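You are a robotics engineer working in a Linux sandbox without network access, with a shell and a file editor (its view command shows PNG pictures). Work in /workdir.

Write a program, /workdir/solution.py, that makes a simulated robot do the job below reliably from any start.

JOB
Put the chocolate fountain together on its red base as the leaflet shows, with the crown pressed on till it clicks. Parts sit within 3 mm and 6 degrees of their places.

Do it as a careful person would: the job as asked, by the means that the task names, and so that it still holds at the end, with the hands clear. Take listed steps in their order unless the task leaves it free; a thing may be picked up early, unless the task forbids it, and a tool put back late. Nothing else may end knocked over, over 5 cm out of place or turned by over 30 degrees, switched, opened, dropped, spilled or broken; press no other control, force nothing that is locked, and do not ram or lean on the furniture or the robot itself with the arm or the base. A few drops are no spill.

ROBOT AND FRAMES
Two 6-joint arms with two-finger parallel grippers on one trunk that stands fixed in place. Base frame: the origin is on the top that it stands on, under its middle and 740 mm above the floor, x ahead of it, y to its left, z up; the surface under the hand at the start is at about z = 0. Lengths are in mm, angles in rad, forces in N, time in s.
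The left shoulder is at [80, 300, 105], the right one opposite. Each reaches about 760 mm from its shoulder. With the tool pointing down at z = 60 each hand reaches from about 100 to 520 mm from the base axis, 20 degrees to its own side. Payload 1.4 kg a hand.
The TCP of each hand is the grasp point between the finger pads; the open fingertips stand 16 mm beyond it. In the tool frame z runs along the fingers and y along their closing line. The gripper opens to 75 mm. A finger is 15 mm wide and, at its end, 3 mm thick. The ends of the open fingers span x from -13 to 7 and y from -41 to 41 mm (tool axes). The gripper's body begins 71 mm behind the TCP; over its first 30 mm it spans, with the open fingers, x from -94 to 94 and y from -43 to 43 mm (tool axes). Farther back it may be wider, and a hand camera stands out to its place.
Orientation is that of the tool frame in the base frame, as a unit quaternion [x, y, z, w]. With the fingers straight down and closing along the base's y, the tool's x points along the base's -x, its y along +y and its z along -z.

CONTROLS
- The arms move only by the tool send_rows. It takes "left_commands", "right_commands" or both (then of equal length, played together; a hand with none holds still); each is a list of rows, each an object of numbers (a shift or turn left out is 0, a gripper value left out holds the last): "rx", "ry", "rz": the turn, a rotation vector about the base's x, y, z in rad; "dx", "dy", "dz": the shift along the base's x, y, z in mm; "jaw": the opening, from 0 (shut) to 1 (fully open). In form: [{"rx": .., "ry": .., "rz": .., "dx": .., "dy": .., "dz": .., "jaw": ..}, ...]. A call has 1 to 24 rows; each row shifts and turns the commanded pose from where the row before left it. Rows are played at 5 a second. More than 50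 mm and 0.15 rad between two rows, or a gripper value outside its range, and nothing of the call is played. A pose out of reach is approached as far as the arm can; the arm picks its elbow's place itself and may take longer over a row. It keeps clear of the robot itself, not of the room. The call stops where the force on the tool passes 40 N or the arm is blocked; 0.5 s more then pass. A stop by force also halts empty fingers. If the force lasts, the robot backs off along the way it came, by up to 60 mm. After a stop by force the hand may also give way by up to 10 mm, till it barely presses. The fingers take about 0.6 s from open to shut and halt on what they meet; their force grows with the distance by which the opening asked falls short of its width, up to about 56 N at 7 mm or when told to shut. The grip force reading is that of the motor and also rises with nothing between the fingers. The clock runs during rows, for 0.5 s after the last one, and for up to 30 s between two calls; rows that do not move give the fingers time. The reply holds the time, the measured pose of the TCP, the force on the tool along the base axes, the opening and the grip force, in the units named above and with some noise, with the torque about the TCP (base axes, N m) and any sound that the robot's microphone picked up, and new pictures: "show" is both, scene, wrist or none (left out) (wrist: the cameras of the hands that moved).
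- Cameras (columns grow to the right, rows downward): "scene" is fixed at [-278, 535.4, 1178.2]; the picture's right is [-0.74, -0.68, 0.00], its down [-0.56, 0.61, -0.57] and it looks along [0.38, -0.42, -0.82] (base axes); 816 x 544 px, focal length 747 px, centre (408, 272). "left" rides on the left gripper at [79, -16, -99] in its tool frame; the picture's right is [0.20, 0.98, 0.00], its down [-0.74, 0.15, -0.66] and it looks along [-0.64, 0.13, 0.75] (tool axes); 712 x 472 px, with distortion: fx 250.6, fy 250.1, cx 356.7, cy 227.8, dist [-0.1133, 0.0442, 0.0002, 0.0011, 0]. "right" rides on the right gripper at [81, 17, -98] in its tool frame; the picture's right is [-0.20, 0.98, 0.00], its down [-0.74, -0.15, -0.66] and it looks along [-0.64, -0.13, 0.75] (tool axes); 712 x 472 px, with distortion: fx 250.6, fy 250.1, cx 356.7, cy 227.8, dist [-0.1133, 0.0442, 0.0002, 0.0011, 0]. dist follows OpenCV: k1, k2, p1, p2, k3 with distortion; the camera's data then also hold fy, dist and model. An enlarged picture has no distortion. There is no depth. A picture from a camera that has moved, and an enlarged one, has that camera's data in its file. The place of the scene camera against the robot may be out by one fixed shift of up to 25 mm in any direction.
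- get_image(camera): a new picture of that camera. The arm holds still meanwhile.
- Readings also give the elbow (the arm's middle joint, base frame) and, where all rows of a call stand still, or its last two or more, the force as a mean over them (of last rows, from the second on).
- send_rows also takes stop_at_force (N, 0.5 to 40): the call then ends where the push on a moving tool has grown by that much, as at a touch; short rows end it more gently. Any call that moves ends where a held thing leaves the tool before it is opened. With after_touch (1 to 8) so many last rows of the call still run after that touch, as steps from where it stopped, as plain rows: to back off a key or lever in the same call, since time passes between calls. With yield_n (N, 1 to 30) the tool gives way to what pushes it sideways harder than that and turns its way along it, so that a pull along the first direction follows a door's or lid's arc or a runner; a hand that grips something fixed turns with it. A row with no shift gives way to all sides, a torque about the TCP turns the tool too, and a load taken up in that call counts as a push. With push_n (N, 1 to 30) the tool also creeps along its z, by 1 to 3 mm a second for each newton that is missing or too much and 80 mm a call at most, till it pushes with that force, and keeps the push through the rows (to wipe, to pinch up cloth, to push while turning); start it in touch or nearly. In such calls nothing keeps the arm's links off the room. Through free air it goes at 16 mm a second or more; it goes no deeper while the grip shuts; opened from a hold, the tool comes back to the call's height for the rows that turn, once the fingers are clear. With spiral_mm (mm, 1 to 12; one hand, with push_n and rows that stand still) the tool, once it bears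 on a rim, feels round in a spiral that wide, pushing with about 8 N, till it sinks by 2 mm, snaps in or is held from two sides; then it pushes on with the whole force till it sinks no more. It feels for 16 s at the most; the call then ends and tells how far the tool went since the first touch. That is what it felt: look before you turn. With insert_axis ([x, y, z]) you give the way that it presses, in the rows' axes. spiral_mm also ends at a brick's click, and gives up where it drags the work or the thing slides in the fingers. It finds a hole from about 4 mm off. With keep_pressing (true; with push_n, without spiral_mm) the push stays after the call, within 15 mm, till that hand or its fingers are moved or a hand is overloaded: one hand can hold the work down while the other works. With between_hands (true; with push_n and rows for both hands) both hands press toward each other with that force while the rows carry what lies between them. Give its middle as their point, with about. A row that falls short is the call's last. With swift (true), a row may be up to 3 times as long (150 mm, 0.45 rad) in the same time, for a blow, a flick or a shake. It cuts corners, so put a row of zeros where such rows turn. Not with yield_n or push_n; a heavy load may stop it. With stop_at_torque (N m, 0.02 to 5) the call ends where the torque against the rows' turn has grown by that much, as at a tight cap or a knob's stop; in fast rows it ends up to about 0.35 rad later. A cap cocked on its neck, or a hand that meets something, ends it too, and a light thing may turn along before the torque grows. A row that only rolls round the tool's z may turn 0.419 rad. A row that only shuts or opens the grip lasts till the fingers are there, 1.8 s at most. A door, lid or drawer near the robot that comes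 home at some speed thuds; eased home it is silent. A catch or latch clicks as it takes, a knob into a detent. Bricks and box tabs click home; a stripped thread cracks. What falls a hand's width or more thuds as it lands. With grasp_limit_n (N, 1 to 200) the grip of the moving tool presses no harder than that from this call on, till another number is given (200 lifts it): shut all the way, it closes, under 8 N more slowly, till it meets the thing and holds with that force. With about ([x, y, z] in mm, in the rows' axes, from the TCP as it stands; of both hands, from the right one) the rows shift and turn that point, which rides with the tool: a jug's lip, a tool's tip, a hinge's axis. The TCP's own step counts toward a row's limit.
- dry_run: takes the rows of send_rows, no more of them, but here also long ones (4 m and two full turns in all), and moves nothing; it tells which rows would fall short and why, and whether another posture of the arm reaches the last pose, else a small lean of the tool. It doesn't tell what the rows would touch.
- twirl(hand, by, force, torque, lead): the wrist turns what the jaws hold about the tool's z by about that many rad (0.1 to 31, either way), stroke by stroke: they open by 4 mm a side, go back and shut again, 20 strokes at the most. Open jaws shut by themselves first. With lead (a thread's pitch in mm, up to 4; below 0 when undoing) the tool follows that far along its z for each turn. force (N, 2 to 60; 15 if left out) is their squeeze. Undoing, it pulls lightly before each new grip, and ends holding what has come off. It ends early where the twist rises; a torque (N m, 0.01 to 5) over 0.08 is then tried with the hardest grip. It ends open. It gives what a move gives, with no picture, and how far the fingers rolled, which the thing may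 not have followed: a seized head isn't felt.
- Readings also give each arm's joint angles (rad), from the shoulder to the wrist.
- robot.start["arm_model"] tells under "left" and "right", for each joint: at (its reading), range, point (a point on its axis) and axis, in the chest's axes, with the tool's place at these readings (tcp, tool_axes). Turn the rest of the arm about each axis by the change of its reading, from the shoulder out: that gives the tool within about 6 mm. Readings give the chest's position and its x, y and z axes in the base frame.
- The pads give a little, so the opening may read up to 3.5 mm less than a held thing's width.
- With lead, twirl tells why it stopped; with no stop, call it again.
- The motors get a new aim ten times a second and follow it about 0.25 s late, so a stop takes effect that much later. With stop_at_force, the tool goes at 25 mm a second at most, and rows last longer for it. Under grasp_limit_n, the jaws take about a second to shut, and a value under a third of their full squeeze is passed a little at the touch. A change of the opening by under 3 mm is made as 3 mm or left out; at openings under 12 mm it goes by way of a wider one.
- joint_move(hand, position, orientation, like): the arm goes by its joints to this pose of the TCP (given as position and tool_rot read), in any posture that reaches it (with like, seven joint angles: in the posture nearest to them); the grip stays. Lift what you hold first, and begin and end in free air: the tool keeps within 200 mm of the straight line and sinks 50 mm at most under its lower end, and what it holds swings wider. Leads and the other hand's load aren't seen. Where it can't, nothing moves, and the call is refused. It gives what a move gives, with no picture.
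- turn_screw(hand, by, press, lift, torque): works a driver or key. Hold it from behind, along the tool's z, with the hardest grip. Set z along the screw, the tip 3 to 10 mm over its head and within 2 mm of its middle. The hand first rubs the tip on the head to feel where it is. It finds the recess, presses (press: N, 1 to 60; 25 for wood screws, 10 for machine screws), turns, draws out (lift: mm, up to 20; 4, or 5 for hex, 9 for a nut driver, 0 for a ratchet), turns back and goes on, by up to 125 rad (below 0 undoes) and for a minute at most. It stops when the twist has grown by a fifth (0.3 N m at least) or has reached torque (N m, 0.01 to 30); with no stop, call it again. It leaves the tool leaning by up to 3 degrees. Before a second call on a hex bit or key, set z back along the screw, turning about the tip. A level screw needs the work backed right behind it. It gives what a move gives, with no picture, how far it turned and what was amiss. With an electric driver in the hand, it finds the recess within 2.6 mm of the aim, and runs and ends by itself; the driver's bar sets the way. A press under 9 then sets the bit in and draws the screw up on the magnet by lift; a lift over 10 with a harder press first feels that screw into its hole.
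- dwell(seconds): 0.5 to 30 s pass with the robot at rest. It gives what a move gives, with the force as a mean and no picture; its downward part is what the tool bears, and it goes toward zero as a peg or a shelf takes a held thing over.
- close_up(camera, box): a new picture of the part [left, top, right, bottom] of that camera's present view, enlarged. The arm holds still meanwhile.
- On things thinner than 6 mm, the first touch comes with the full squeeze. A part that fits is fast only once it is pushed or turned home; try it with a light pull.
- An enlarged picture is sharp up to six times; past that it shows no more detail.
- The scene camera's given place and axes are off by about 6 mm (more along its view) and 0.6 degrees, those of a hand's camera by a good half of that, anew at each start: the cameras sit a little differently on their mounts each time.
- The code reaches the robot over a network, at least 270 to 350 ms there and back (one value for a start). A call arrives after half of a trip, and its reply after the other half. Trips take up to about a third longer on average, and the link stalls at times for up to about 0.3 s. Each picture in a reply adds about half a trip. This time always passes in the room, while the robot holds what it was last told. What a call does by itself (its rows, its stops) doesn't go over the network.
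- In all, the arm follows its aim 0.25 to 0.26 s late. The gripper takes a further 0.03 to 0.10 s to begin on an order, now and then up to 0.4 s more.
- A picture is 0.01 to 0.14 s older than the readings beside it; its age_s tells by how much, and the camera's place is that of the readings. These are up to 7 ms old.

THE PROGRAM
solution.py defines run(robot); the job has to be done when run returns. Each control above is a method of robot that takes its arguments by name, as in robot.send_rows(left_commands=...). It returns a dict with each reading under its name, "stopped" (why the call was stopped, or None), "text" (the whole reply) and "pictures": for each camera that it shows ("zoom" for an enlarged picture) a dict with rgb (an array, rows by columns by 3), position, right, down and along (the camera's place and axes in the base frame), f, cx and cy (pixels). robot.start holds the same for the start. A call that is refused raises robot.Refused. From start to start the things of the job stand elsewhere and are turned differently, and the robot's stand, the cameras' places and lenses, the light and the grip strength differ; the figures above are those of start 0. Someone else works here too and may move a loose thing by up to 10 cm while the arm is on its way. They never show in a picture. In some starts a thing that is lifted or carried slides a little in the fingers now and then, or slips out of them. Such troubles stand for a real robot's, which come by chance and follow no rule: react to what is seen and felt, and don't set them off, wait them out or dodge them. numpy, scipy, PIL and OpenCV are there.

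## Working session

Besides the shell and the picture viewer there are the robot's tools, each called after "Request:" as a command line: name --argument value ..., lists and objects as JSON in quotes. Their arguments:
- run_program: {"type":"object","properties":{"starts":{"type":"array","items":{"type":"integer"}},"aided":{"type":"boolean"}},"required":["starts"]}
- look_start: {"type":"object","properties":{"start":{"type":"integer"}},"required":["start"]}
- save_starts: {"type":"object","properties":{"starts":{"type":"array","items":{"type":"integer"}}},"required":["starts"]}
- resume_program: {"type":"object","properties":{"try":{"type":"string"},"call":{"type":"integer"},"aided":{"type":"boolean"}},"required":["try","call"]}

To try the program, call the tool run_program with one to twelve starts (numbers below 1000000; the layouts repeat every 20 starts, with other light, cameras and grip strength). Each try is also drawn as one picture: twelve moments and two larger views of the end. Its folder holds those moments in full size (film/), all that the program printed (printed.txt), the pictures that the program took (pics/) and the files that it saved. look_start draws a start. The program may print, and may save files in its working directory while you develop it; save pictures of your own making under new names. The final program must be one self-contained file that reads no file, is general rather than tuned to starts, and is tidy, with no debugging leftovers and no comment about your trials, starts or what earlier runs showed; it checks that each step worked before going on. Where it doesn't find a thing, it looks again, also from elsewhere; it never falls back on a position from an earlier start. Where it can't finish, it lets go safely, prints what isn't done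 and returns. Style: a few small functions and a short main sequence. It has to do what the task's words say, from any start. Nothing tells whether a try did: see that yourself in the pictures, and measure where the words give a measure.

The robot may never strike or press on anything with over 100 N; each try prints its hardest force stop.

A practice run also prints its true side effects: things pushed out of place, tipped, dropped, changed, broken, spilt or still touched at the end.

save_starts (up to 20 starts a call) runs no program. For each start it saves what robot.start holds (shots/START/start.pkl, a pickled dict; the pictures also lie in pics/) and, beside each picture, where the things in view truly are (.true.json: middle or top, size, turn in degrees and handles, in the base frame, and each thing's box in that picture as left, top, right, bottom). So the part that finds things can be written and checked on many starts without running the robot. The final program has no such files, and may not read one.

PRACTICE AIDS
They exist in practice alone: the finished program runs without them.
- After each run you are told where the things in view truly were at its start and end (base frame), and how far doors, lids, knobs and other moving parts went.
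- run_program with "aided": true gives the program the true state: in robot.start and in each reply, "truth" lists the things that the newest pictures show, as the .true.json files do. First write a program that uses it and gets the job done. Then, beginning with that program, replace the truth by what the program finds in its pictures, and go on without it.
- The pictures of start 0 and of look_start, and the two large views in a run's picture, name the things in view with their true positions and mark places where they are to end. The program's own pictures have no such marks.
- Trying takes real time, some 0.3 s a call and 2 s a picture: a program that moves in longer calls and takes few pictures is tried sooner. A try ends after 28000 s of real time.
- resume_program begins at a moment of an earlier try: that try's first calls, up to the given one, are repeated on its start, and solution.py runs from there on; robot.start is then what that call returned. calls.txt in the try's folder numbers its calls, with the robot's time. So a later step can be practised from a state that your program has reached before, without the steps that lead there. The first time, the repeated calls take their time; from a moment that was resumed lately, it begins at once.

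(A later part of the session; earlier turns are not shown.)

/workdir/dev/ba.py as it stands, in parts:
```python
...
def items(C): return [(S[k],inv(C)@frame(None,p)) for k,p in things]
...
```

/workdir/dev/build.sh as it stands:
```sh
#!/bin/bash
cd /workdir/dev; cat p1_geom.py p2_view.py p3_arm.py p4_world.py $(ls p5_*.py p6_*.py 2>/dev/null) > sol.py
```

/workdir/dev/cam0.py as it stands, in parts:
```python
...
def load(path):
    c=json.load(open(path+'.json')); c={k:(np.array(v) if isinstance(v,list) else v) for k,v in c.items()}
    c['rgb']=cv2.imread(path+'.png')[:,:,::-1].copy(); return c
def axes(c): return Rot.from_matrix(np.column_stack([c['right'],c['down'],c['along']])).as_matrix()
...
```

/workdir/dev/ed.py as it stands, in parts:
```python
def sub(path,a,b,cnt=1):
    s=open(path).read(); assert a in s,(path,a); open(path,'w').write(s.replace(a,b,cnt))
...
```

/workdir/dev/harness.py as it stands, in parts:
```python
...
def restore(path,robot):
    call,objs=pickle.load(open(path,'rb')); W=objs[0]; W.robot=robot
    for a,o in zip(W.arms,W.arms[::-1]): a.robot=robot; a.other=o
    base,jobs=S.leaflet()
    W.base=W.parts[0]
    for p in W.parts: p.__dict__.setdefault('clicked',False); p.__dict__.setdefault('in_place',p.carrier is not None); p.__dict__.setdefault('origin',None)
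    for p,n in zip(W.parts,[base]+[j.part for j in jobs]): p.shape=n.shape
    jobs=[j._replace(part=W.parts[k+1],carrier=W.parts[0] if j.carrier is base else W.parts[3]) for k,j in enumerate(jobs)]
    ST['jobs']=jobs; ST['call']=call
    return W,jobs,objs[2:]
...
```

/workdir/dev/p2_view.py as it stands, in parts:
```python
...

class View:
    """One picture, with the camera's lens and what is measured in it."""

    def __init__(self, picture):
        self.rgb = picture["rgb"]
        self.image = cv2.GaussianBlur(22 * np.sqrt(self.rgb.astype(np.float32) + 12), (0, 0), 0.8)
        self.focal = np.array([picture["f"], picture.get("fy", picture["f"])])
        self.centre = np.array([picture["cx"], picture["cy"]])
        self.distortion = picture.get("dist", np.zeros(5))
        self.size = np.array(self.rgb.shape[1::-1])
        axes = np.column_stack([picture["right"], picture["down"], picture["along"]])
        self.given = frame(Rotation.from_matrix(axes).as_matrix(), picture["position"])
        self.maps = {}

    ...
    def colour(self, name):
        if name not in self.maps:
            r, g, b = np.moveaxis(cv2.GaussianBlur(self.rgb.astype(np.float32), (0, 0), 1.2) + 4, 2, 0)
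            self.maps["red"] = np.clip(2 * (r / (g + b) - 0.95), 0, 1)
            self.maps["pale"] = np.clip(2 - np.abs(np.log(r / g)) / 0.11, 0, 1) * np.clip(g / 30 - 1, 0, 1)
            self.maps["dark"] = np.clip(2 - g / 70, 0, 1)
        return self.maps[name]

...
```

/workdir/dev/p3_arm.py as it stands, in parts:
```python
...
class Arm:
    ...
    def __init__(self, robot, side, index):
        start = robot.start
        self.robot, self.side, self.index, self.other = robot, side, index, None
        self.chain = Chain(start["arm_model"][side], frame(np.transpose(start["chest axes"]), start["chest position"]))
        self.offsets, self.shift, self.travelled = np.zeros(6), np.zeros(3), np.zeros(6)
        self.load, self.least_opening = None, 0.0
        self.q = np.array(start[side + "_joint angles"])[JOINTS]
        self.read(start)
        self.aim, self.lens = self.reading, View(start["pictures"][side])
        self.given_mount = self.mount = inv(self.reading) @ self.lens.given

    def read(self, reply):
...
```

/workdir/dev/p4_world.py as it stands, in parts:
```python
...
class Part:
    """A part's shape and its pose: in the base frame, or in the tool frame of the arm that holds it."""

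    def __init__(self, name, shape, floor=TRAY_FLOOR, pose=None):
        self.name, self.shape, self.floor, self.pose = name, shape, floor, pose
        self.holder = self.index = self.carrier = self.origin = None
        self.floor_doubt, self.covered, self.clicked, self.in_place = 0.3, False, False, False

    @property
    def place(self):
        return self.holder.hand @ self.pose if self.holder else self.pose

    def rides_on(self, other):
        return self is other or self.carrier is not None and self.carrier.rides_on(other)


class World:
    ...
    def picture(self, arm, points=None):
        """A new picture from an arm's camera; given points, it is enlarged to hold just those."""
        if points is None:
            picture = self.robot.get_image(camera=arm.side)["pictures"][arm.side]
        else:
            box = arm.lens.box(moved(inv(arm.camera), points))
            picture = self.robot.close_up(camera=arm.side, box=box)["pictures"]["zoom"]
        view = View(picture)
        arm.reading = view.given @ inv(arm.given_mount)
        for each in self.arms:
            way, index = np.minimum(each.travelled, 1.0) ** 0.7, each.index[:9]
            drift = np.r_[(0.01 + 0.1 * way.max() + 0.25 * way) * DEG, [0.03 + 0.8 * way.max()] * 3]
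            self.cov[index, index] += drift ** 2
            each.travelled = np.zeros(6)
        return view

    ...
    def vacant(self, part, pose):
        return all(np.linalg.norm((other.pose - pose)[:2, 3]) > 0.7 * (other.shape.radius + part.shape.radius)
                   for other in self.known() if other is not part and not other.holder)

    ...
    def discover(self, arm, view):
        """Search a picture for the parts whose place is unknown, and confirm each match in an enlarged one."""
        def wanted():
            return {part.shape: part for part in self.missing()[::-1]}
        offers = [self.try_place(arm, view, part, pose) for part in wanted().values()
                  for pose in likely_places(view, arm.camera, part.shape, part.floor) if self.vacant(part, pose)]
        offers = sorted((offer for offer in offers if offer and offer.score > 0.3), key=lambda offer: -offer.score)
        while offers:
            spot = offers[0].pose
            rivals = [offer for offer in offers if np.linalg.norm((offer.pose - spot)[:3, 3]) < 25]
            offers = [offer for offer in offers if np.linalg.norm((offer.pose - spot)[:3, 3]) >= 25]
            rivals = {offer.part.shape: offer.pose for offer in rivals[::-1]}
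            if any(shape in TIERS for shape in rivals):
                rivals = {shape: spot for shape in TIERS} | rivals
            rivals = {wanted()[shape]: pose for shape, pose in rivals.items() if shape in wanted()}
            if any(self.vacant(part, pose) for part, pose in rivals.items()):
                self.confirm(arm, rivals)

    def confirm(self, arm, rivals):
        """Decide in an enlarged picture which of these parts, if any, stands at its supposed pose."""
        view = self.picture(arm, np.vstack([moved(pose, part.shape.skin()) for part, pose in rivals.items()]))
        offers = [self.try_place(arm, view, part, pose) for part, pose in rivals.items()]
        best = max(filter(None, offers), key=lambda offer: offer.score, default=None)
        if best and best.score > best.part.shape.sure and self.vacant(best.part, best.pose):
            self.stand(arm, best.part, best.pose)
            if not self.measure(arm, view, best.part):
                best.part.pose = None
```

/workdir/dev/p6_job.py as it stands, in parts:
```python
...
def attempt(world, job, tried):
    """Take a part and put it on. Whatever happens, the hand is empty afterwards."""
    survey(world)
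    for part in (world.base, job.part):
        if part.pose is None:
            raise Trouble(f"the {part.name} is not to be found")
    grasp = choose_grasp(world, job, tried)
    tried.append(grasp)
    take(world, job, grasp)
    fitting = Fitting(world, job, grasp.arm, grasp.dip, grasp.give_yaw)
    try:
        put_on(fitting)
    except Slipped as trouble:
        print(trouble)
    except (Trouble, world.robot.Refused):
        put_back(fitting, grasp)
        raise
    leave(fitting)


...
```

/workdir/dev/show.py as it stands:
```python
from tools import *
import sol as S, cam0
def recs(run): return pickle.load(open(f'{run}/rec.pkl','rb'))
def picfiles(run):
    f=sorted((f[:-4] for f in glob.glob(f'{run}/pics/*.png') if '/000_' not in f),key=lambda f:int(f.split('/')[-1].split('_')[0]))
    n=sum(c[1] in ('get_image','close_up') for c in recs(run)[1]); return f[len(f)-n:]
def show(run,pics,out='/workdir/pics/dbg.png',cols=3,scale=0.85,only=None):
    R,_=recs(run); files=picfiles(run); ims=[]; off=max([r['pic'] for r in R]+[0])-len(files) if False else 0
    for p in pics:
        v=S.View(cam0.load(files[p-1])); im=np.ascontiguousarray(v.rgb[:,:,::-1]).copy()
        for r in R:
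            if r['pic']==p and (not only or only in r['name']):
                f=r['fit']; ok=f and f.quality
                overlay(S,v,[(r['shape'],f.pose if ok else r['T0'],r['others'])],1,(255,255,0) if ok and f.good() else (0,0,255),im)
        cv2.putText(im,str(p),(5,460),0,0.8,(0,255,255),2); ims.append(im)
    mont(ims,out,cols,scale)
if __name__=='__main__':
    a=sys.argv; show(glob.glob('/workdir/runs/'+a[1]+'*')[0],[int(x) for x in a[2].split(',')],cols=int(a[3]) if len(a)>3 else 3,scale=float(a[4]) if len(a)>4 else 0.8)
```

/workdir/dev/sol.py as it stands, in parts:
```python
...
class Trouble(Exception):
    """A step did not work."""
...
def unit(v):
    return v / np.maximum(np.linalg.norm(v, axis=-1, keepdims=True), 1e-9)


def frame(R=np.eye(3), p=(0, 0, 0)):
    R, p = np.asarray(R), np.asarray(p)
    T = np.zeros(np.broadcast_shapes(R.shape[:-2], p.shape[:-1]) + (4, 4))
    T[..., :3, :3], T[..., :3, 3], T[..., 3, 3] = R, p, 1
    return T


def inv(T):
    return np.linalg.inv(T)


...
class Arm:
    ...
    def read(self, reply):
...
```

```bash
cd /workdir/dev; python3 - <<'E'
from ed import sub
sub('p2_view.py','''class View:
    """One picture, with the camera's lens and what is measured in it."""

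    def __init__(self, picture):
        self.rgb = picture["rgb"]
''','''def colour_cast(rgb):
    """A camera's gains of red, green and blue, from the whitest part of a picture that isn't burnt out."""
    colours = cv2.blur(rgb, (5, 5)).reshape(-1, 3) + 4.0
    colours = colours[colours.max(1) < 250]
    whitest = colours[colours.min(1) >= np.quantile(colours.min(1), 0.88)]
    return np.median(whitest / whitest[:, 1:2], 0)


class View:
    """One picture, with the camera's lens and what is measured in it."""

    def __init__(self, picture, cast=1.0):
        self.rgb, self.cast = picture["rgb"], cast
''')
sub('p2_view.py','''            r, g, b = np.moveaxis(cv2.GaussianBlur(self.rgb.astype(np.float32), (0, 0), 1.2) + 4, 2, 0)
''','''            smooth = cv2.GaussianBlur(self.rgb.astype(np.float32), (0, 0), 1.2) + 4
            r, g, b = np.moveaxis(smooth / self.cast, 2, 0)
''')
sub('p3_arm.py','''        self.aim, self.lens = self.reading, View(start["pictures"][side])
''','''        self.aim, self.lens = self.reading, View(start["pictures"][side])
        self.cast = colour_cast(self.lens.rgb)
''')
sub('p4_world.py','''        view = View(picture)
''','''        view = View(picture, arm.cast)
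''')
sub('p4_world.py','''        self.floor_doubt, self.covered, self.clicked, self.in_place = 0.3, False, False, False
''','''        self.floor_doubt, self.leniency = 0.3, 0.0
        self.covered = self.clicked = self.in_place = False
''')
sub('p4_world.py','''        offers = sorted((offer for offer in offers if offer and offer.score > 0.3), key=lambda offer: -offer.score)
''','''        offers = [offer for offer in offers if offer and offer.score + offer.part.leniency > 0.3]
        offers.sort(key=lambda offer: -offer.score)
''')
sub('p4_world.py','''        if best and best.score > best.part.shape.sure and self.vacant(best.part, best.pose):''','''        if best and best.score + best.part.leniency > best.part.shape.sure and self.vacant(best.part, best.pose):''')
sub('p4_world.py','''    """A part's shape and its pose: in the base frame, or in the tool frame of the arm that holds it."""
''','''    """A part's shape and its pose: in the base frame, or in the tool frame of the arm that holds it.

    leniency is by how much a match may fall short in a search; it grows when the part is sought in vain."""
''')
sub('p6_job.py','''        if part.pose is None:
            raise Trouble(f"the {part.name} is not to be found")
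''','''        if part.pose is None:
            part.leniency += 0.05
            raise Trouble(f"the {part.name} is not to be found")
''')
sub('harness.py',"p.__dict__.setdefault('origin',None)","p.__dict__.setdefault('origin',None); p.__dict__.setdefault('leniency',0.0)")
sub('harness.py',"a.robot=robot; a.other=o","a.robot=robot; a.other=o; a.cast=S.colour_cast(a.lens.rgb)")
E
bash build.sh; python3 - <<'E'
from show import *
import collections
D=pickle.load(open('cast.pkl','rb')); T=collections.defaultdict(list)
def tint(c,name):
    r,g,b=c.T
    return (np.clip(2*(r/(g+b)-0.95),0,1) if 'sleeve' in name or name=='base' else np.clip(2-np.abs(np.log(r/g))/0.11,0,1)*np.clip(g/30-1,0,1)).mean()
for d in D:
    cast={s:S.colour_cast(cam0.load(d['run']+'/pics/000_'+s)['rgb']) for s in ('left','right')}
    if '605' in d['run']: print(cast)
    for side,name,pic,q,t,c,at in d['obs']: T[name.split()[-1]].append((tint(c,name),tint(c/cast[side],name),q))
np.set_printoptions(precision=2)
for n,v in T.items(): print(n,len(v),*np.percentile(v,[0,1,5,50],axis=0).T)
E
grep -nE "^\[(29[89]|3[0-9][0-9]|4[01][0-9])\]" ../runs/023_start607/log.txt | grep -vE "  fit|step" | cut -c1-170 | head -40
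```

```text
{'left': array([0.84, 1.  , 1.07]), 'right': array([0.96, 1.  , 1.01])}
crown 232 [0.39 0.54 0.66 0.83] [0.39 0.67 0.7  0.83] [0.37 0.38 0.43 0.57]
basin 1955 [0.   0.   0.07 0.73] [0.   0.   0.07 0.74] [0.33 0.34 0.36 0.5 ]
tier 1313 [0.05 0.23 0.38 0.68] [0.05 0.23 0.38 0.68] [0.33 0.34 0.37 0.53]
base 1090 [0.  0.  0.  0.2] [0.  0.  0.  0.2] [0.35 0.38 0.44 0.61]
sleeve 451 [0.23 0.62 0.95 1.  ] [0.21 0.6  0.94 1.  ] [0.51 0.54 0.56 0.72]
auger 889 [0.66 0.67 0.73 0.91] [0.65 0.66 0.73 0.91] [0.33 0.4  0.43 0.53]
tower 771 [0.43 0.6  0.91 1.  ] [0.88 0.95 1.   1.  ] [0.36 0.38 0.45 0.62]
540:[300]   travelled left [240.3 426.2 290. ] miss [2.8 1.5 2.8]
541:[301]   jaws right (70,) -> 69.4 0.1
542:[303]   travelled right [ 224.9 -200.8  121.3] miss [-0.   2.1 -0.2]
551:[313]   jaws right (0,) -> 38.8 50.0
552:[313] TAKE large tier 38.8 [30.1 -0.7 27.6] [0.  0.2]
555:[315]  HOLD 38.8 [29.4 -0.3 27.7] [ 248.3 -204.8   44.2] [0.1 0.1]
556:[320]   travelled right [279.9 142.  331.8] miss [ -9.9 -21.2   2.6]
560:[321]  HOLD 38.8 [28.9  0.1 29. ] [272.4 127.8 292.2] [-1.1 -4.1]
561:[324] TEXT right hand out of reach, approached as far as the arm can: row 3 (row 3: the arm can't take that pose from this posture; short by 3.0 mm and 0.017 rad)
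562:[326]   jaws left (75,) -> 75.0 0.1
563:[326]   side view left [ 33.9 197.9 285.3] far 255 angle -75
564:[328]   side view left [142.4 360.1 285.3] far 255 angle -120
565:[330]   travelled left [257.8 317.5 292.9] miss [ 2.2  2.7 -0.3]
576:[333]   look h 219.8 off [0.7 0.8] tilt [-3.6 -0.3] -> h 218.8 off [0.7 1.7] tilt [-4.3 -0.2]  
577:[335] TEXT right hand out of reach, approached as far as the arm can: row 1 (row 1: the arm can't take that pose from this posture; short by 3.0 mm and 0.035 rad)
586:[341]   lowered (179, 12, 0.3, 9) True h 175.1 off [-0.5  0.7] tilt [-0.2  0. ] lag [-1.3  0.7 -5.6] F [ 3.2 -0.1  2.4]
594:[343]   look h 175.1 off [-0.5  0.7] tilt [-0.2  0. ] -> h 174.0 off [-1.5  0.6] tilt [-0.1  0.2]  
595:[349]   aligned (177,) [-0.1 -0.2  0. ] h 176.4 off [-1.2  0.4] tilt [0.2 0.2] lag [-0.8 -1.9  0.3] F [ 1.1 -0.4  1.7]
597:[350]   lowered (172.5, 2.2, 0.2) True h 167.3 off [-1.6  0.5] tilt [1.5 0.2] lag [-1.2 -1.5 -6.5] F [7.1 0.4 3.1]
598:[350]   lowered (168, 1.6, 0.2, 5) True h 167.3 off [-1.6  0.5] tilt [1.5 0.2] lag [-1.2 -1.5 -6.5] F [7.1 0.4 3.1]
601:[352]   lowered (163, 2.5, 0.3, 7) True h 163.2 off [-1.1 -0.4] tilt [0.7 0.1] lag [-2.1 -2.1 -6.5] F [6.1 0.3 4. ]
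610:[354]   look h 163.2 off [-1.1 -0.4] tilt [0.7 0.1] -> h 162.3 off [-0.8 -0.6] tilt [0.8 0.2]  
627:[370]   lowered (55, 10, 0.6, 9) True h 55.5 off [2.8 0.8] tilt [-1.4 -0.1] lag [ 6.5 -1.   6.2] F [2.1 1.  6.3]
629:[371]   lowered (47, 3, 0.6, 6) False h 55.0 off [2.6 0.1] tilt [-1.5 -0.1] lag [ 7.2 -1.4  8.6] F [0.7 0.4 7.7]
638:[374]   look h 58.1 off [ 2. -1.] tilt [-1.4 -0.1] -> h 58.2 off [1.4 0.1] tilt [-2.   0.1]  
644:[381]   lowered (47, 3, 0.6, 6) False h 54.3 off [ 2.5 -0.2] tilt [-1.1 -0. ] lag [10.8 -0.7 16.2] F [-1.3  1.8  9.1]
653:[384]   look h 55.3 off [ 2.6 -0. ] tilt [-0.9 -0. ] -> h 56.1 off [3.1 0. ] tilt [-1. -0.]  
657:[390]   lowered (47, 3, 0.6, 6) False h 55.6 off [1.5 0.6] tilt [-1.4 -0.3] lag [19.6  0.4 19.1] F [2.8 0.8 6.2]
666:[393]   look h 57.2 off [1.9 0. ] tilt [-1.2 -0.3] -> h 56.3 off [ 2.9 -1.1] tilt [-0.7 -0.6]  
670:[399]   lowered (47, 3, 0.6, 6) False h 55.1 off [0.9 0.7] tilt [-0.6  0. ] lag [25.   1.3 21.8] F [0.1 0.4 1. ]
679:[402]   look h 57.6 off [0.2 1.4] tilt [-0.1  0. ] -> h 58.0 off [1.5 0.1] tilt [-0.9  0.4]  
680:[407]   centred h 59.3 off [ 0.  -0.3] tilt [-0.1  0.3] lag [26.7 -2.  19.1] F [ 5.2  0.2 -2.7]
681:[408]   jaws right (70,) -> 69.8 0.1
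689:[411] LEFT large tier True rel [-0.5  0.2 46.6] tilt [-0.1  0.4] world [283.4 148.1 120.9] [0.5 0.7]
690:[411] SNAP 5
691:[411] plan first sleeve left [ 37.  -76.8 -54.3] [ 367.4 -169.3    4.6]
692:[414]   travelled right [ 240.3 -426.2  290. ] miss [5.1 0.5 0.1]
693:[415]   jaws left (66,) -> 66.0 0.0
```

```bash
cd /workdir/dev; python3 - <<'E'
from show import *
R,C=recs('/workdir/runs/023_start607')
np.set_printoptions(precision=2,linewidth=220,suppress=True)
for n,name,k,r in C:
    if 362<=n<=410 and name=='send_rows' and 'right_commands' in k:
        s=np.array([[row[x] for x in ('dx','dy','dz','rx','ry','rz')] for row in k['right_commands']]).sum(0)
        print(n,s*[1,1,1,57.3,57.3,57.3],np.array(r['right_position']),np.array(r['right_wrist_force']),np.array(r['right_joint angles'])[[0,1,3,4,5,6]])
print([c[0] for c in C if c[1]=='close_up' and 370<c[0]<412]); print([ (r['call'],r['pic'],r['side']) for r in R if 370<r['call']<412 and r['name']=='large tier'][::2])
E
```

```text
362 [ -0.03  -0.01 -10.01   0.02   0.02  -0.02] [283.4 150.5 211.1] [2.7 5.6 2.4] [1.1  0.29 1.37 0.59 1.55 0.  ]
363 [ -0.06   0.09 -10.    -0.01   0.04   0.02] [283.2 150.1 201.9] [2.9 5.3 2.1] [1.1  0.28 1.42 0.55 1.55 0.  ]
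364 [ -0.06   0.09 -10.    -0.01   0.04   0.02] [283.4 149.5 192.1] [1.7 6.  1.8] [1.1  0.27 1.47 0.51 1.55 0.  ]
365 [-0.07  0.34 -9.99 -0.05  0.04 -0.01] [285.1 152.2 186.1] [1.2 0.6 1.3] [1.1  0.27 1.5  0.46 1.54 0.  ]
366 [-0.7  -0.58 -4.12 -0.27  0.11  0.  ] [284.9 153.8 183.2] [0.1 0.3 0.5] [1.1  0.27 1.52 0.43 1.54 0.  ]
367 [-0.69 -1.38 -1.53 -0.43  0.16 -0.02] [284.6 154.  183. ] [-1.5 -0.6 -1.1] [1.1  0.27 1.52 0.43 1.54 0.  ]
368 [-0.56 -1.48 -1.53 -0.45  0.16 -0.07] [284.2 153.1 183.3] [-1.6 -3.6 -3.4] [1.1  0.27 1.52 0.45 1.54 0.  ]
369 [-0.35 -0.99 -1.55 -0.32  0.1  -0.07] [283.8 153.1 183.2] [1.5 2.6 2.7] [1.1  0.27 1.52 0.45 1.54 0.  ]
370 [-0.19 -0.98 -1.55 -0.32  0.1  -0.07] [283.7 153.  182.4] [0.  2.3 6.3] [1.1  0.27 1.52 0.44 1.54 0.  ]
371 [-0.17 -0.93 -2.95 -0.39  0.15 -0.08] [284.2 152.5 181.9] [-0.1  0.8  7.7] [1.1  0.27 1.53 0.43 1.54 0.  ]
372 [0. 0. 6. 0. 0. 0.] [284.9 151.5 185. ] [-0.8 -0.7 -3.2] [1.1  0.27 1.52 0.44 1.54 0.  ]
375 [-0.1  -0.46  0.18 -1.28  0.71 -0.15] [284.5 151.4 186. ] [-0.3 -0.9 -1.4] [1.1  0.28 1.48 0.49 1.54 0.  ]
376 [ 0.42 -0.52  0.    0.    0.    0.  ] [285.  151.1 186. ] [-1.2  0.  -1.5] [1.1  0.28 1.48 0.49 1.54 0.  ]
377 [ 0.01  0.09 -2.98 -0.13  0.09 -0.06] [284.2 151.5 185.5] [-1.6 -1.9 -0.3] [1.1  0.28 1.48 0.49 1.54 0.  ]
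378 [ 0.21 -0.1  -2.98 -0.13  0.09 -0.06] [284.1 152.4 184. ] [0.  0.5 4.6] [1.1  0.28 1.48 0.49 1.54 0.  ]
379 [ 0.33 -0.48 -2.98 -0.13  0.09 -0.06] [284.4 153.7 181.9] [-1.3 -3.4  0.4] [1.1  0.28 1.49 0.47 1.55 0.  ]
380 [ 0.26 -1.11 -2.97 -0.23  0.11 -0.05] [285.1 153.  181.2] [-1.8 -2.3  3.6] [1.1  0.28 1.5  0.46 1.55 0.  ]
381 [-0.02 -0.76 -2.96 -0.28  0.16 -0.01] [286.2 152.7 180.8] [-2.2 -0.4  9.1] [1.1  0.28 1.51 0.46 1.54 0.  ]
382 [0. 0. 6. 0. 0. 0.] [286.1 152.9 181.8] [-1.7 -2.6 -0.4] [1.1  0.28 1.49 0.47 1.54 0.  ]
385 [-1.18 -2.49  0.08 -0.69  0.31 -0.06] [286.4 153.  182.3] [-1.4 -0.3 -2.5] [1.1  0.29 1.49 0.48 1.54 0.  ]
386 [-0.84 -2.5   0.06 -0.54  0.18  0.01] [286.3 153.4 182.7] [-0.3  1.4 -2.2] [1.1  0.29 1.48 0.48 1.54 0.  ]
387 [-0.81 -3.06  0.    0.    0.    0.  ] [286.4 152.3 183.1] [2.6 8.3 1.2] [1.1  0.28 1.49 0.47 1.54 0.  ]
388 [-0.32 -0.63 -2.97 -0.25  0.07 -0.02] [286.4 151.6 182.5] [2.1 6.3 2.8] [1.1  0.28 1.5  0.46 1.54 0.01]
389 [-0.28 -0.32 -2.97 -0.31  0.07 -0.  ] [286.  152.  181.7] [0.7 2.6 1.5] [1.1  0.28 1.5  0.46 1.54 0.01]
390 [-0.16 -0.48 -2.97 -0.33  0.07 -0.06] [285.6 151.6 180.9] [0.5 2.9 6.2] [1.1  0.28 1.51 0.45 1.54 0.01]
391 [0. 0. 6. 0. 0. 0.] [286.3 151.8 182.5] [-0.2  0.7 -6. ] [1.1  0.28 1.5  0.46 1.54 0.01]
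394 [-2.31 -1.82  0.05 -0.64 -0.15 -0.06] [284.4 152.2 183.3] [ 2.7  6.7 -3.3] [1.1  0.28 1.49 0.48 1.54 0.  ]
395 [-0.05 -1.62  0.    0.    0.    0.  ] [285.3 151.7 183.3] [4.8 9.9 0.4] [1.1  0.28 1.49 0.47 1.54 0.  ]
396 [-0.85 -1.09  0.02 -0.45 -0.24 -0.15] [283.9 152.1 183.5] [ 2.8  5.3 -4.7] [1.1  0.28 1.49 0.48 1.55 0.01]
397 [ 0.08 -0.63 -2.99 -0.11  0.02  0.01] [284.1 151.6 182.5] [4.2 8.2 2.5] [1.1  0.28 1.5  0.47 1.55 0.01]
398 [ 0.   -0.38 -2.99 -0.13  0.06 -0.  ] [285.1 150.7 181.9] [1.7 6.9 1.8] [1.1  0.27 1.51 0.46 1.55 0.  ]
399 [-0.26 -0.07 -2.98 -0.17  0.06  0.08] [283.8 151.2 180.7] [-0.3  0.3  1. ] [1.1  0.27 1.51 0.46 1.55 0.  ]
400 [0. 0. 6. 0. 0. 0.] [283.  151.  183.3] [ 1.4  3.  -5.3] [1.11 0.28 1.49 0.48 1.56 0.  ]
403 [-0.19 -0.83  0.05 -0.45  0.52  0.06] [285.  150.2 183.8] [ 1.5  3.1 -3.6] [1.1  0.28 1.48 0.5  1.56 0.  ]
404 [-1.34 -0.23  0.    0.    0.    0.  ] [284.8 150.4 183.4] [ 4.3  8.9 -1.5] [1.1  0.28 1.48 0.49 1.56 0.  ]
405 [-1.02 -0.33  0.03 -0.19  0.42  0.32] [283.9 150.6 183.6] [ 2.9  6.4 -2.8] [1.1  0.28 1.48 0.5  1.56 0.  ]
406 [-0.33 -0.5   0.02 -0.18  0.38  0.1 ] [284.7 149.3 183.9] [ 0.5  2.5 -4.2] [1.1  0.28 1.48 0.51 1.55 0.  ]
407 [-1.01  0.49  0.    0.    0.    0.  ] [283.6 149.9 184.1] [ 2.1  4.8 -2.7] [1.1  0.28 1.48 0.51 1.55 0.01]
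408 [0. 0. 0. 0. 0. 0.] [275.8 134.3 171. ] [1.8 2.5 4.1] [1.1  0.28 1.48 0.59 1.55 0.  ]
409 [-16.19 -37.83  18.69   1.68  -1.4   -0.03] [257.1  92.  183.8] [1.4 5.1 1.3] [1.1  0.1  1.64 0.61 1.56 0.  ]
[373, 374, 383, 384, 392, 393, 401, 402, 410, 411]
[(373, 94, 'right'), (374, 95, 'left'), (383, 96, 'right'), (384, 97, 'left'), (392, 98, 'right'), (393, 99, 'left'), (401, 100, 'right'), (402, 101, 'left'), (410, 102, 'left')]
```

```bash
cd /workdir/dev; grep -nE "^\[(4[1-9][0-9]|5[0-9][0-9]|60[0-9]|61[0-4])\]" ../runs/023_start607/log.txt | grep -E "aligned|lowered.*False|look|HOLD|side view" | cut -c5-150 | head -50
```

```text
[437]  HOLD 38.8 [20.  -0.2 25.2] [ 368.2 -173.    46.5] [-0.2  1. ]
[441]  HOLD 38.8 [22.   0.3 26.2] [288.4 152.1 312.4] [-0.4  0.9]
[446]   side view right [124.4 -47.1 295.4] far 255 angle 105
[452]   look h 221.8 off [-4.7  5.4] tilt [-0.4 -0.4] -> h 223.3 off [-4.   1.5] tilt [0.5 0.1]  
[459]   look h 197.1 off [-0.5 -0.3] tilt [0.9 0.3] -> h 196.5 off [-2.5 -2.1] tilt [0.8 0.5]  
[464]   look h 196.7 off [-0.1  0.4] tilt [-0.5  0. ] -> h 196.5 off [-1.7 -0.6] tilt [-0.4 -0.1]  
[467]   look h 196.9 off [0.3 0.6] tilt [-0.5 -0.1] -> h 196.6 off [-1.7 -0.2] tilt [-0.4 -0.1]  
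[469]   aligned (195,) [-0.1  0.2 -0. ] h 194.3 off [-0.  -0.2] tilt [-0.1  0. ] lag [-1.5  1.7 -2.5] F [ 1.7 -0.9  2.3]
[475]   lowered (186, 1.6, 0.2, 5) False h 190.7 off [3.1 1.6] tilt [-0.9 -0.6] lag [2.8 1.6 3.9] F [ 1.  -1.7 -1.4]
[481]   look h 192.7 off [-1.2  0.2] tilt [0.3 0.3] -> h 192.3 off [-2.8 -0.6] tilt [0.3 0.2]  
[486]   look h 194.7 off [-0.2  0.3] tilt [0.1 0.1] -> h 194.2 off [-2.3 -0.3] tilt [0.1 0. ]  
[489]   look h 194.1 off [ 0.4 -0.9] tilt [0.2 0.1] -> h 194.0 off [-2.2 -1. ] tilt [0.1 0. ]  
[494]   aligned (195,) [-0.1  0.2 -0. ] h 196.0 off [0.3 0.1] tilt [-0.1 -0. ] lag [ 1.1  1.  -0.1] F [0.5 0.4 1.4]
[501]   lowered (186, 1.6, 0.2, 5) False h 190.6 off [3.2 0.4] tilt [-1.2 -0.6] lag [5.2 1.  6.3] F [-2.1  0.4 -0.3]
[507]   look h 194.3 off [-2.1 -0.5] tilt [0.5 0.3] -> h 193.8 off [-3.8 -1.9] tilt [0.3 0.6]  
[512]   look h 197.2 off [ 1.4 -0.2] tilt [-0.2  0.3] -> h 196.6 off [-1.   0.1] tilt [-0.1 -0.1]  
[514]   look h 196.6 off [-1.   0.1] tilt [-0.1 -0.1] -> h 196.8 off [-1.1  0.2] tilt [-0.1 -0.1]  
[516]   aligned (195,) [-0.6  0.8 -0. ] h 194.5 off [-0.9  0.2] tilt [0.1 0.1] lag [ 0.7 -0.7 -1.5] F [0.3 2.  2.4]
[522]   lowered (186, 1.6, 0.2, 5) False h 190.3 off [1.9 2.7] tilt [-1.2 -0.5] lag [4.6 2.  4.9] F [ 0.6 -0.7  2.6]
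[527]   look h 194.0 off [0.2 0. ] tilt [0.4 0.1] -> h 193.9 off [-1.6 -1.8] tilt [0.4 0.1]  
[532]   look h 196.3 off [1.8 0.3] tilt [ 0.1 -0. ] -> h 195.7 off [-0.3 -0.3] tilt [ 0.2 -0.1]  
[534]   look h 195.7 off [-0.3 -0.3] tilt [ 0.2 -0.1] -> h 195.9 off [-0.3 -0.2] tilt [ 0.2 -0.2]  
[536]   aligned (195,) [ 0.3 -0.4  0. ] h 195.3 off [1.  0.3] tilt [ 0.3 -0.1] lag [ 0.3 -0.5 -0.7] F [0.6 0.8 2.3]
[543]   lowered (186, 1.6, 0.2, 5) False h 190.2 off [ 2.8 -0. ] tilt [-1.  -0.4] lag [4.3 1.6 5.7] F [0.3 0.3 3.4]
[548]   look h 196.6 off [0.5 0.2] tilt [-0.2 -0.1] -> h 196.3 off [-2.1  0.1] tilt [-0.2 -0.2]  
[551]   look h 196.8 off [0.2 0.8] tilt [-0.3 -0.2] -> h 196.3 off [-2.2 -0. ] tilt [-0.2 -0.2]  
[555]   look h 196.2 off [0.6 0.3] tilt [-0.1 -0.1] -> h 195.9 off [-1.5 -0.6] tilt [-0.1 -0.1]  
[558]   aligned (195,) [ 0.4  0.7 -0. ] h 195.9 off [0.1 0.8] tilt [-0. -0.] lag [1.6 1.5 0.5] F [0.9 0.2 1.9]
[565]   lowered (186, 1.6, 0.2, 5) False h 190.4 off [3.1 1.9] tilt [-1.3 -0.5] lag [5.9 2.5 7.2] F [-0.7 -2.1  1. ]
[571]   look h 194.6 off [ 1.1 -0.1] tilt [-0.1 -0.1] -> h 194.2 off [-1.4 -1.3] tilt [-0.1 -0.1]  
[576]   look h 196.0 off [ 0.8 -0.1] tilt [-0.4 -0.1] -> h 195.7 off [-1.1 -1.2] tilt [-0.2 -0.2]  
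[578]   look h 195.7 off [-1.1 -1.2] tilt [-0.2 -0.2] -> h 195.9 off [-1.  -1.6] tilt [-0.3 -0.2]  
[583]   aligned (195,) [-0.7 -0.2  0. ] h 195.7 off [-0.5 -1.1] tilt [-0.4 -0.2] lag [ 0.8  1.7 -0.7] F [1.3 2.  2.8]
[593]   look h 179.4 off [-1.9 -2.7] tilt [0.5 0.3] -> h 179.6 off [-4.1 -3.7] tilt [0.4 0.3]  
```

```bash
cd /workdir/dev; python3 - <<'E'
from show import *
R,C=recs('/workdir/runs/023_start607')
np.set_printoptions(precision=1,linewidth=220,suppress=True)
for n,name,k,r in C:
    if 544<=n<=565:
        s=np.array([[row[x] for x in ('dx','dy','dz','rx','ry','rz')] for row in k['left_commands']]).sum(0)*[1,1,1,57.3,57.3,57.3] if 'left_commands' in k else k.get('camera')
        print(n,name,s,r.get('time'),r.get('left_position'),r.get('left_wrist_force'))
E
grep -E "^\[(54[7-9]|55[0-5])\] +fit" ../runs/023_start607/log.txt | cut -c1-160; python3 show.py 023_start607 100,101,102 3 0.7
```

```text
544 send_rows [ 3.8 -0.8 17.7 -0.4 -0.8  0.5] 796.5 [289.4, 153.5, 312.9] [0.0, 0.9, -2.6]
545 send_rows [-2.   1.9 -6.7  0.2  0.7 -0.1] 798.0 [290.2, 156.9, 306.6] [1.2, -1.6, 2.3]
546 send_rows [-2.7 -1.6  0.   0.   0.   0. ] 799.2 [287.4, 154.5, 307.9] [1.0, -0.6, 1.2]
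547 close_up left None None None
548 close_up right None None None
549 send_rows [ 1.2 -0.9  0.   0.   0.   0. ] 802.3 [287.2, 154.2, 307.8] [0.9, 0.9, -1.2]
550 close_up left None None None
551 close_up right None None None
552 send_rows [ 1.2 -0.8  0.   0.   0.   0. ] 805.3 [288.1, 153.1, 306.6] [-1.2, 1.5, -2.1]
553 send_rows [-0.8  0.9  0.   0.   0.   0. ] 806.5 [287.2, 153.3, 307.2] [0.7, 0.2, 1.7]
554 close_up left None None None
555 close_up right None None None
556 send_rows [ 1.3 -0.1  0.   0.   0.   0. ] 809.6 [287.9, 153.9, 306.7] [-0.3, 0.2, 1.0]
557 send_rows [-0.7  0.5  0.   0.   0.   0. ] 810.9 [287.9, 154.2, 306.3] [0.8, -0.8, 2.5]
558 send_rows [-0.7  0.3  0.   0.   0.   0. ] 812.1 [287.3, 154.3, 307.2] [0.7, -0.6, 1.9]
559 send_rows [-0.1  0.  -2.2  0.   0.  -0.1] 813.5 [287.0, 154.6, 305.4] [1.0, -0.5, 2.4]
560 send_rows [-0.  -0.  -2.2  0.  -0.  -0.1] 814.9 [284.7, 155.4, 302.0] [0.4, 0.0, 3.5]
561 send_rows [ 1.1 -0.4 -1.6 -0.  -0.1 -0.1] 816.3 [286.6, 155.1, 302.0] [-1.0, 0.2, 0.9]
562 send_rows [ 0.2 -0.2 -1.6  0.  -0.  -0.1] 817.6 [289.4, 153.9, 302.0] [-0.2, -0.5, 4.2]
563 send_rows [-1.2  0.3 -1.6  0.1  0.2 -0.1] 819.0 [288.3, 153.1, 301.9] [0.4, 0.8, 2.4]
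564 send_rows [-0.6  0.7 -1.6  0.1  0.2 -0. ] 820.4 [288.4, 152.1, 301.5] [1.2, 1.4, 6.0]
565 send_rows [-0.8  1.2 -1.5  0.2  0.3  0.1] 821.8 [289.2, 152.9, 301.6] [-2.1, -0.6, 1.0]
[547]     fit p137 l tower q0.70 n125 t0.94 s5 sh0.35 ok d [-0.4 -1.5  0.4 -0.   0.1 -0.1] sd [1.3 0.7 1.8] at [282.1 146.9  74.6]
[547]     fit p137 l first sleeve* q0.68 n86 t0.95 s0 sh0.84 ok d [ 0.2  0.  -0.  -0.  -0.2  0. ] sd [1.1 0.5 1. ] at [284.5 150.  270.4]
[547]     fit p137 l first sleeve* q0.69 n89 t0.95 s0 sh0.84 ok d [ 0.1  0.   0.  -0.1 -0.3  0. ] sd [ 1.5  1.1 15. ] at [284.5 150.1 270.4]
[548]     fit p138 r tower q0.68 n184 t0.93 s0 sh0.42 ok d [-0.5 -0.3  0.6  0.   0.  -0. ] sd [1.9 0.6 1.6] at [283.3 147.   74.8]
[548]     fit p138 r first sleeve* q0.81 n99 t1.00 s1 sh0.74 ok d [0.8 0.5 0.1 0.2 0.  0. ] sd [1.9 0.7 0.7] at [284.6 151.  270.5]
[548]     fit p138 r first sleeve* q0.81 n99 t1.00 s0 sh0.74 ok d [0.7 0.5 0.1 0.3 0.1 0. ] sd [ 2.2  1.3 16.8] at [284.6 151.  270.5]
[550]     fit p139 l tower q0.71 n125 t0.94 s0 sh0.35 ok d [-0.3 -0.1  0.6  0.   0.  -0. ] sd [1.1 0.4 1.6] at [283.2 147.7  74.9]
[550]     fit p139 l first sleeve* q0.69 n88 t0.95 s0 sh0.84 ok d [ 0.5 -0.  -0.   0.  -0.1  0. ] sd [1.1 0.5 1. ] at [284.4 149.9 270.4]
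[550]     fit p139 l first sleeve* q0.69 n88 t0.95 s0 sh0.84 ok d [ 0.4  0.  -0.   0.  -0.2  0. ] sd [ 1.5  1.1 15. ] at [284.4 150.  270.4]
[551]     fit p140 r tower q0.67 n183 t0.93 s0 sh0.42 ok d [-0.6 -0.3  0.6  0.   0.  -0. ] sd [1.9 0.6 1.6] at [283.3 147.   74.8]
[551]     fit p140 r first sleeve* q0.81 n99 t1.00 s0 sh0.74 ok d [0.5 0.3 0.  0.1 0.  0. ] sd [1.8 0.6 0.5] at [284.3 150.7 270.5]
[551]     fit p140 r first sleeve* q0.82 n100 t1.00 s0 sh0.74 ok d [ 0.4  0.3 -0.   0.1  0.2  0. ] sd [ 2.2  1.3 16.8] at [284.3 150.7 270.5]
[554]     fit p141 l tower q0.68 n118 t0.97 s2 sh0.35 ok d [-0.6  0.4  1.  -0.  -0.   0. ] sd [1.1 0.4 1.6] at [283.5 148.3  75.2]
[554]     fit p141 l first sleeve* q0.67 n84 t0.95 s0 sh0.84 ok d [ 0.5  0.  -0.1 -0.  -0.2  0. ] sd [1.1 0.5 1. ] at [284.2 149.2 270.2]
[554]     fit p141 l first sleeve* q0.66 n84 t0.95 s0 sh0.84 ok d [ 0.5  0.  -0.1 -0.  -0.2  0. ] sd [ 1.5  1.1 15. ] at [284.2 149.2 270.2]
[555]     fit p142 r tower q0.65 n178 t0.94 s0 sh0.42 ok d [-0.5 -0.3  0.5  0.   0.  -0. ] sd [1.8 0.6 1.6] at [283.4 147.   74.7]
[555]     fit p142 r first sleeve* q0.83 n104 t1.00 s1 sh0.74 ok d [ 0.1  0.  -0.4  0.2  0.  -0. ] sd [1.8 0.6 0.5] at [284.  149.5 269.9]
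[555]     fit p142 r first sleeve* q0.83 n105 t1.00 s0 sh0.74 ok d [ 0.1  0.  -0.4  0.2  0.1 -0. ] sd [ 2.2  1.3 16.8] at [284.  149.5 269.8]
```

```bash
cd /workdir/dev; cat > t_creep.py <<'E'
from show import *
import json
np.set_printoptions(precision=1,linewidth=220,suppress=True)
def creep(run,verbose=None):
    R,C=recs(run); f=picfiles(run); k=0; last={}; out=[]; mount={}
    st=pickle.load(open(run+'/snap_1.pkl','rb'))[1][0]
    for a in st.arms: mount[a.side]=a.given_mount
    for n,name,kw,r in C:
        if name in ('get_image','close_up'):
            c=json.load(open(f[k]+'.json')); k+=1; side=kw['camera']
            cam=S.frame(cam0.axes(c),c['position']); T=cam@S.inv(mount[side])
            if last.get('mover')==side:
                P=last[side]; d=(T-P)[:3,3]; fw=S.unit(P[:3,2]*[1,1,0]); e=np.array([d@fw,d@np.cross(S.UP,fw),d[2]])
                if last['size']<12: out.append(e)
                if verbose and verbose[0]<=n<=verbose[1]: print(n,side,e,last['size'].round(1),P[:3,3],c.get('age_s'))
            last['mover']=None
        elif name=='send_rows':
            side='left' if 'left_commands' in kw else 'right'; last['mover']=side
            last['size']=np.linalg.norm(np.array([[row[x] for x in ('dx','dy','dz')] for row in kw[side+'_commands']]).sum(0))
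            last[side]=S.frame(S.Rotation.from_quat(r[side+'_tool_rot']).as_matrix(),r[side+'_position'])
    return np.array(out)
creep('/workdir/runs/023_start607',(450,600))
for run in sorted(glob.glob('/workdir/runs/02[03]*')):
    e=creep(run)
    if len(e): print(run[-12:],len(e),e.mean(0),np.percentile(np.linalg.norm(e,axis=1),[50,90,100]))
E
python3 t_creep.py
```

```text
450 right [ 0.1 -0.5 -0.2] 16.7 [217.5  40.6 305.5] 0.013
458 left [-1.8 -0.6 -0.2] 12.0 [286.4 153.1 308.3] 0.044
463 left [-2.1 -0.5 -0.5] 1.1 [287.4 154.2 308.3] 0.022
466 left [-2.2 -0.4 -0.6] 1.2 [287.8 154.6 308.3] 0.046
480 left [-2.  -0.8 -0.5] 1.3 [287.2 155.7 303.9] 0.046
485 left [-2.3 -0.5 -0.5] 2.4 [287.5 155.3 305.9] 0.017
488 left [-2.3 -0.4 -0.2] 1.6 [286.8 154.1 305.3] 0.041
506 left [-1.9 -0.7 -0.4] 4.3 [285.7 155.9 305.4] 0.046
511 left [-2.  -0.7 -0.5] 2.8 [288.1 153.8 308.4] 0.03
526 left [-2.1 -0.8 -0.3] 5.5 [287.1 153.5 305.4] 0.047
531 left [-2.3 -0.7 -0.6] 1.5 [288.7 153.2 307.5] 0.045
547 left [-2.2 -0.9 -0.6] 3.2 [287.4 154.5 307.9] 0.017
550 left [-2.2 -0.8 -0.6] 1.4 [287.2 154.2 307.8] 0.037
554 left [-2.4 -0.7 -0.2] 1.2 [287.2 153.3 307.2] 0.036
570 left [-2.2 -1.1 -0.3] 2.0 [287.2 152.9 305.8] 0.044
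575 left [-2.3 -0.6 -0.1] 1.3 [287.1 152.9 307.3] 0.045
592 left [-2.1 -1.  -0. ] 2.0 [284.3 154.2 291.1] 0.036
020_start210 32 [-0.3  0.2  0.7] [1.2 1.4 1.6]
020_start406 39 [-0.7  0.4  0.2] [1.1 1.6 1.9]
020_start415 42 [-0.   0.5 -0.7] [1.4 1.8 2.2]
020_start501 30 [-0.6  0.1  0.9] [1.3 2.  2.2]
020_start502 28 [ 0.2  0.1 -0. ] [0.7 1.  1.6]
020_start505 37 [ 0.1 -0.4  0.4] [0.9 1.2 1.4]
020_start506 25 [-0.4  0.2  0.4] [1.  1.2 1.3]
020_start507 46 [-1.  -0.6 -0. ] [1.5 1.9 2.3]
020_start509 38 [-0.4 -0.3 -0.1] [0.5 1.8 2.1]
020_start513 38 [-0.9 -0.2 -0.6] [1.4 1.7 2. ]
020_start517 38 [-0.9 -0.4  1. ] [1.7 1.9 2.1]
020_start518 37 [ 0.1  0.6 -0.2] [1.3 1.7 2. ]
023_start600 38 [-0.1 -0.5 -0. ] [0.7 1.  1.3]
023_start601 33 [-0.2 -0.  -0.8] [1.  1.3 1.6]
023_start602 34 [-1.1 -0.8  0.5] [1.7 2.1 2.2]
023_start603 31 [-0.3  0.5 -0.7] [1.2 1.7 1.8]
023_start604 34 [-0.3 -0.  -1. ] [1.2 1.5 1.9]
023_start606 35 [-0.6  0.   0.5] [1.  2.1 2.3]
023_start607 71 [-1.6 -0.5 -0.4] [2.  2.5 2.9]
023_start608 34 [-0.6  0.5  0.5] [1.2 1.4 1.5]
023_start609 33 [-0.8  0.3 -0.7] [1.4 1.7 1.8]
023_start610 33 [-0.4  0.3 -0.5] [1.1 1.6 1.8]
023_start611 29 [-0.3 -0.3 -0.5] [0.8 1.3 1.6]
```

View /workdir/pics/dbg.png

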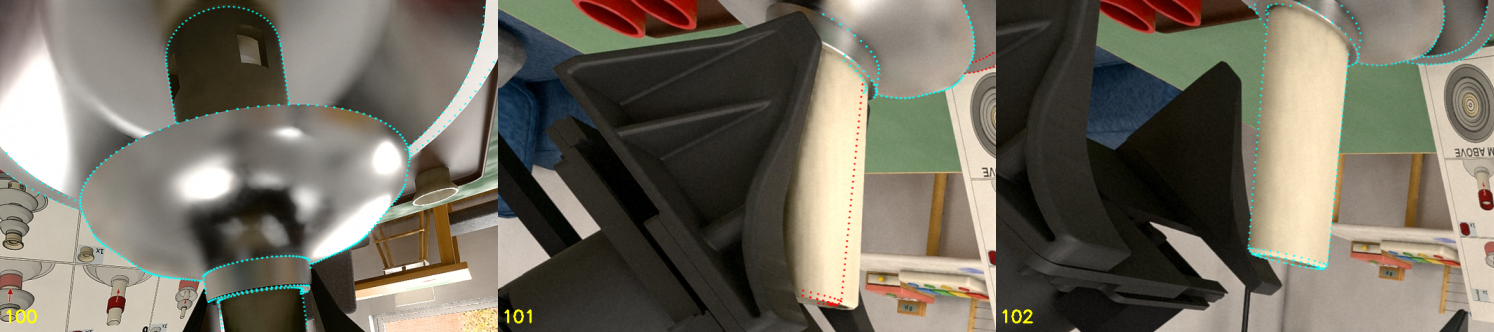

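```bash
cd /workdir/dev; cat > t_mount.py <<'E'
from show import *
import json
np.set_printoptions(precision=2,linewidth=220,suppress=True)
def mounts(run):
    R,C=recs(run); f=picfiles(run); k=0; last={}; out={'left':[],'right':[]}; mount={}
    st=pickle.load(open(run+'/snap_1.pkl','rb'))[1][0]
    for a in st.arms: mount[a.side]=a.given_mount
    for n,name,kw,r in C:
        if name in ('get_image','close_up'):
            c=json.load(open(f[k]+'.json')); k+=1; side=kw['camera']
            cam=S.frame(cam0.axes(c),c['position']); T=cam@S.inv(mount[side])
            E=S.inv(last[side])@T
            out[side].append(np.r_[n,last['mover']==side,E[:3,3],S.Rotation.from_matrix(E[:3,:3]).as_rotvec()*57.3,(S.inv(last[side])@cam)[:3,3]])
        elif name=='send_rows':
            last['mover']='left' if 'left_commands' in kw else 'right'
            for side in out: last[side]=S.frame(S.Rotation.from_quat(r[side+'_tool_rot']).as_matrix(),r[side+'_position'])
    return {s:np.array(v) for s,v in out.items()},mount,C
if __name__=='__main__':
    o,m,C=mounts('/workdir/runs/023_start607'); print(o['left'][::7]); print(m['left'][:3,3])
    for run in sorted(glob.glob('/workdir/runs/023*'))[:7]:
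        o,m,_=mounts(run)
        for s in o: print(run[-3:],s,np.median(o[s][:,2:],0),o[s][:,2:8].std(0),m[s][:3,3])
    print([c for c in C if c[1]=='close_up'][5][3]); print(open(picfiles(run)[5]+'.json').read())
E
python3 t_mount.py
```

```text
[[   5.     1.     0.8    0.2   -0.1    0.     0.1    0.1   79.6  -14.4  -98.7]
 [  21.     1.     1.4   -0.6   -0.5   -0.     0.1    0.1   80.3  -15.4  -99. ]
 [  53.     1.     1.    -0.1   -0.3    0.     0.2    0.1   79.6  -14.9  -99.1]
 [ 104.     1.     1.4   -0.7   -1.6   -0.    -0.1    0.    80.6  -15.5 -100. ]
 [ 179.     0.     1.4   -1.1   -1.7   -0.     0.    -0.    80.3  -16.  -100.2]
 [ 221.     1.     1.5   -1.    -1.7   -0.    -0.1    0.    80.7  -15.8 -100.1]
 [ 285.     1.     1.5   -0.7   -1.8   -0.    -0.     0.1   80.6  -15.5 -100.3]
 [ 374.     0.     1.4    0.1   -1.3    0.    -0.     0.1   80.4  -14.6  -99.8]
 [ 429.     1.     1.5   -1.5   -1.7   -0.1   -0.     0.    80.5  -16.5 -100.1]
 [ 480.     1.     1.5   -0.9   -1.4   -0.1    0.1   -0.    80.4  -16.   -99.9]
 [ 531.     1.     1.8   -0.8   -1.5   -0.1    0.1   -0.    80.6  -15.8 -100.1]
 [ 577.     1.     1.1   -0.7   -1.9   -0.1    0.     0.    80.1  -15.5 -100.4]
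 [ 642.     1.     1.7   -0.7   -1.3    0.2    0.1    0.1   80.6  -15.1 -100. ]
 [ 699.     1.     0.6   -1.    -1.6   -0.    -0.2    0.1   80.   -15.8  -99.7]
 [ 742.     1.     1.5   -0.6   -1.1   -0.     0.1    0.1   80.3  -15.4  -99.8]
 [ 800.     1.     1.1   -0.5   -1.1    0.     0.    -0.    80.1  -15.3  -99.7]
 [ 852.     0.     1.4   -0.3   -1.7   -0.1    0.    -0.    80.4  -15.3 -100.2]
 [ 909.     1.     1.5   -1.    -1.2    0.    -0.     0.1   80.6  -15.6  -99.7]
 [ 961.     0.     1.4   -0.4   -1.     0.     0.     0.    80.4  -15.2  -99.6]]
[ 79.  -14.8 -98.5]
600 left [  0.3  -0.3  -0.5   0.    0.    0.   79.7 -15.7 -99.6] [0.4 0.2 0.4 0.1 0.1 0.1] [ 79.5 -15.5 -99.1]
600 right [ -0.   -0.5   0.1  -0.   -0.1  -0.   77.7  16.5 -97.2] [0.3 0.2 0.2 0.1 0.1 0. ] [ 77.6  17.1 -97.5]
601 left [  0.7   0.5   0.5   0.    0.    0.1  78.8 -15.7 -98.4] [0.4 0.5 0.2 0.1 0.1 0.1] [ 78.1 -16.4 -98.9]
601 right [  0.8  -0.3   0.3   0.1   0.   -0.   79.   15.9 -98.8] [0.3 0.4 0.2 0.1 0.1 0.1] [ 78.3  16.  -99.1]
602 left [   0.3   -0.6   -1.2    0.     0.1    0.1   80.5  -16.1 -100. ] [0.5 0.8 0.5 0.1 0.1 0.1] [ 80.3 -15.7 -98.7]
602 right [ -0.3   0.    0.1   0.2  -0.   -0.1  79.3  17.3 -98.9] [0.3 0.2 0.2 0.1 0.1 0. ] [ 79.5  17.2 -99. ]
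603 left [  0.7   1.2   0.4  -0.1  -0.1   0.1  78.7 -16.3 -98.2] [0.4 0.5 0.4 0.1 0.1 0.1] [ 77.8 -17.4 -98.7]
603 right [  0.9   0.1   0.   -0.1   0.1   0.   79.3  15.6 -99.2] [0.4 0.3 0.3 0.1 0.1 0.1] [ 78.4  15.7 -99.1]
604 left [  1.2   0.9   0.3  -0.   -0.1  -0.2  78.9 -15.6 -98.6] [0.3 0.5 0.2 0.1 0.1 0.1] [ 77.8 -16.2 -99. ]
604 right [  0.9  -0.2   0.5  -0.1   0.    0.1  78.9  16.1 -98.7] [0.3 0.4 0.2 0.1 0.1 0.1] [ 78.   16.3 -99.1]
605 left [  0.4   0.1   0.4  -0.1  -0.1  -0.   78.4 -16.1 -98.5] [0.2 0.6 0.3 0.1 0.1 0.1] [ 77.9 -16.1 -99. ]
605 right [  0.6  -0.1   0.3   0.1   0.    0.   78.6  16.3 -98.8] [0.2 0.5 0.2 0.1 0.1 0.1] [ 78.1  16.3 -99.1]
606 left [  0.1  -1.2  -1.3  -0.1   0.    0.1  80.2 -17.1 -99.9] [0.3 0.7 0.3 0.1 0.1 0. ] [ 80.2 -15.7 -98.6]
606 right [  0.1   0.6  -0.6  -0.1   0.1  -0.1  79.6  17.2 -99.4] [0.3 0.4 0.4 0.1 0.1 0.1] [ 79.6  16.8 -98.6]
{'stopped': None, 'text': '4.65 times; it has an f, cx and cy of its own', '4.65 times; it has an f, cx and cy of its own': ''}
{"position": [135.0, 283.9, 283.2], "right": [-0.1979, 0.9771, -0.0777], "down": [0.4439, 0.1601, 0.8817], "along": [0.874, 0.1399, -0.4654], "f": 1154.8, "cx": 100.3, "cy": 747.9, "age_s": 0.019}
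```

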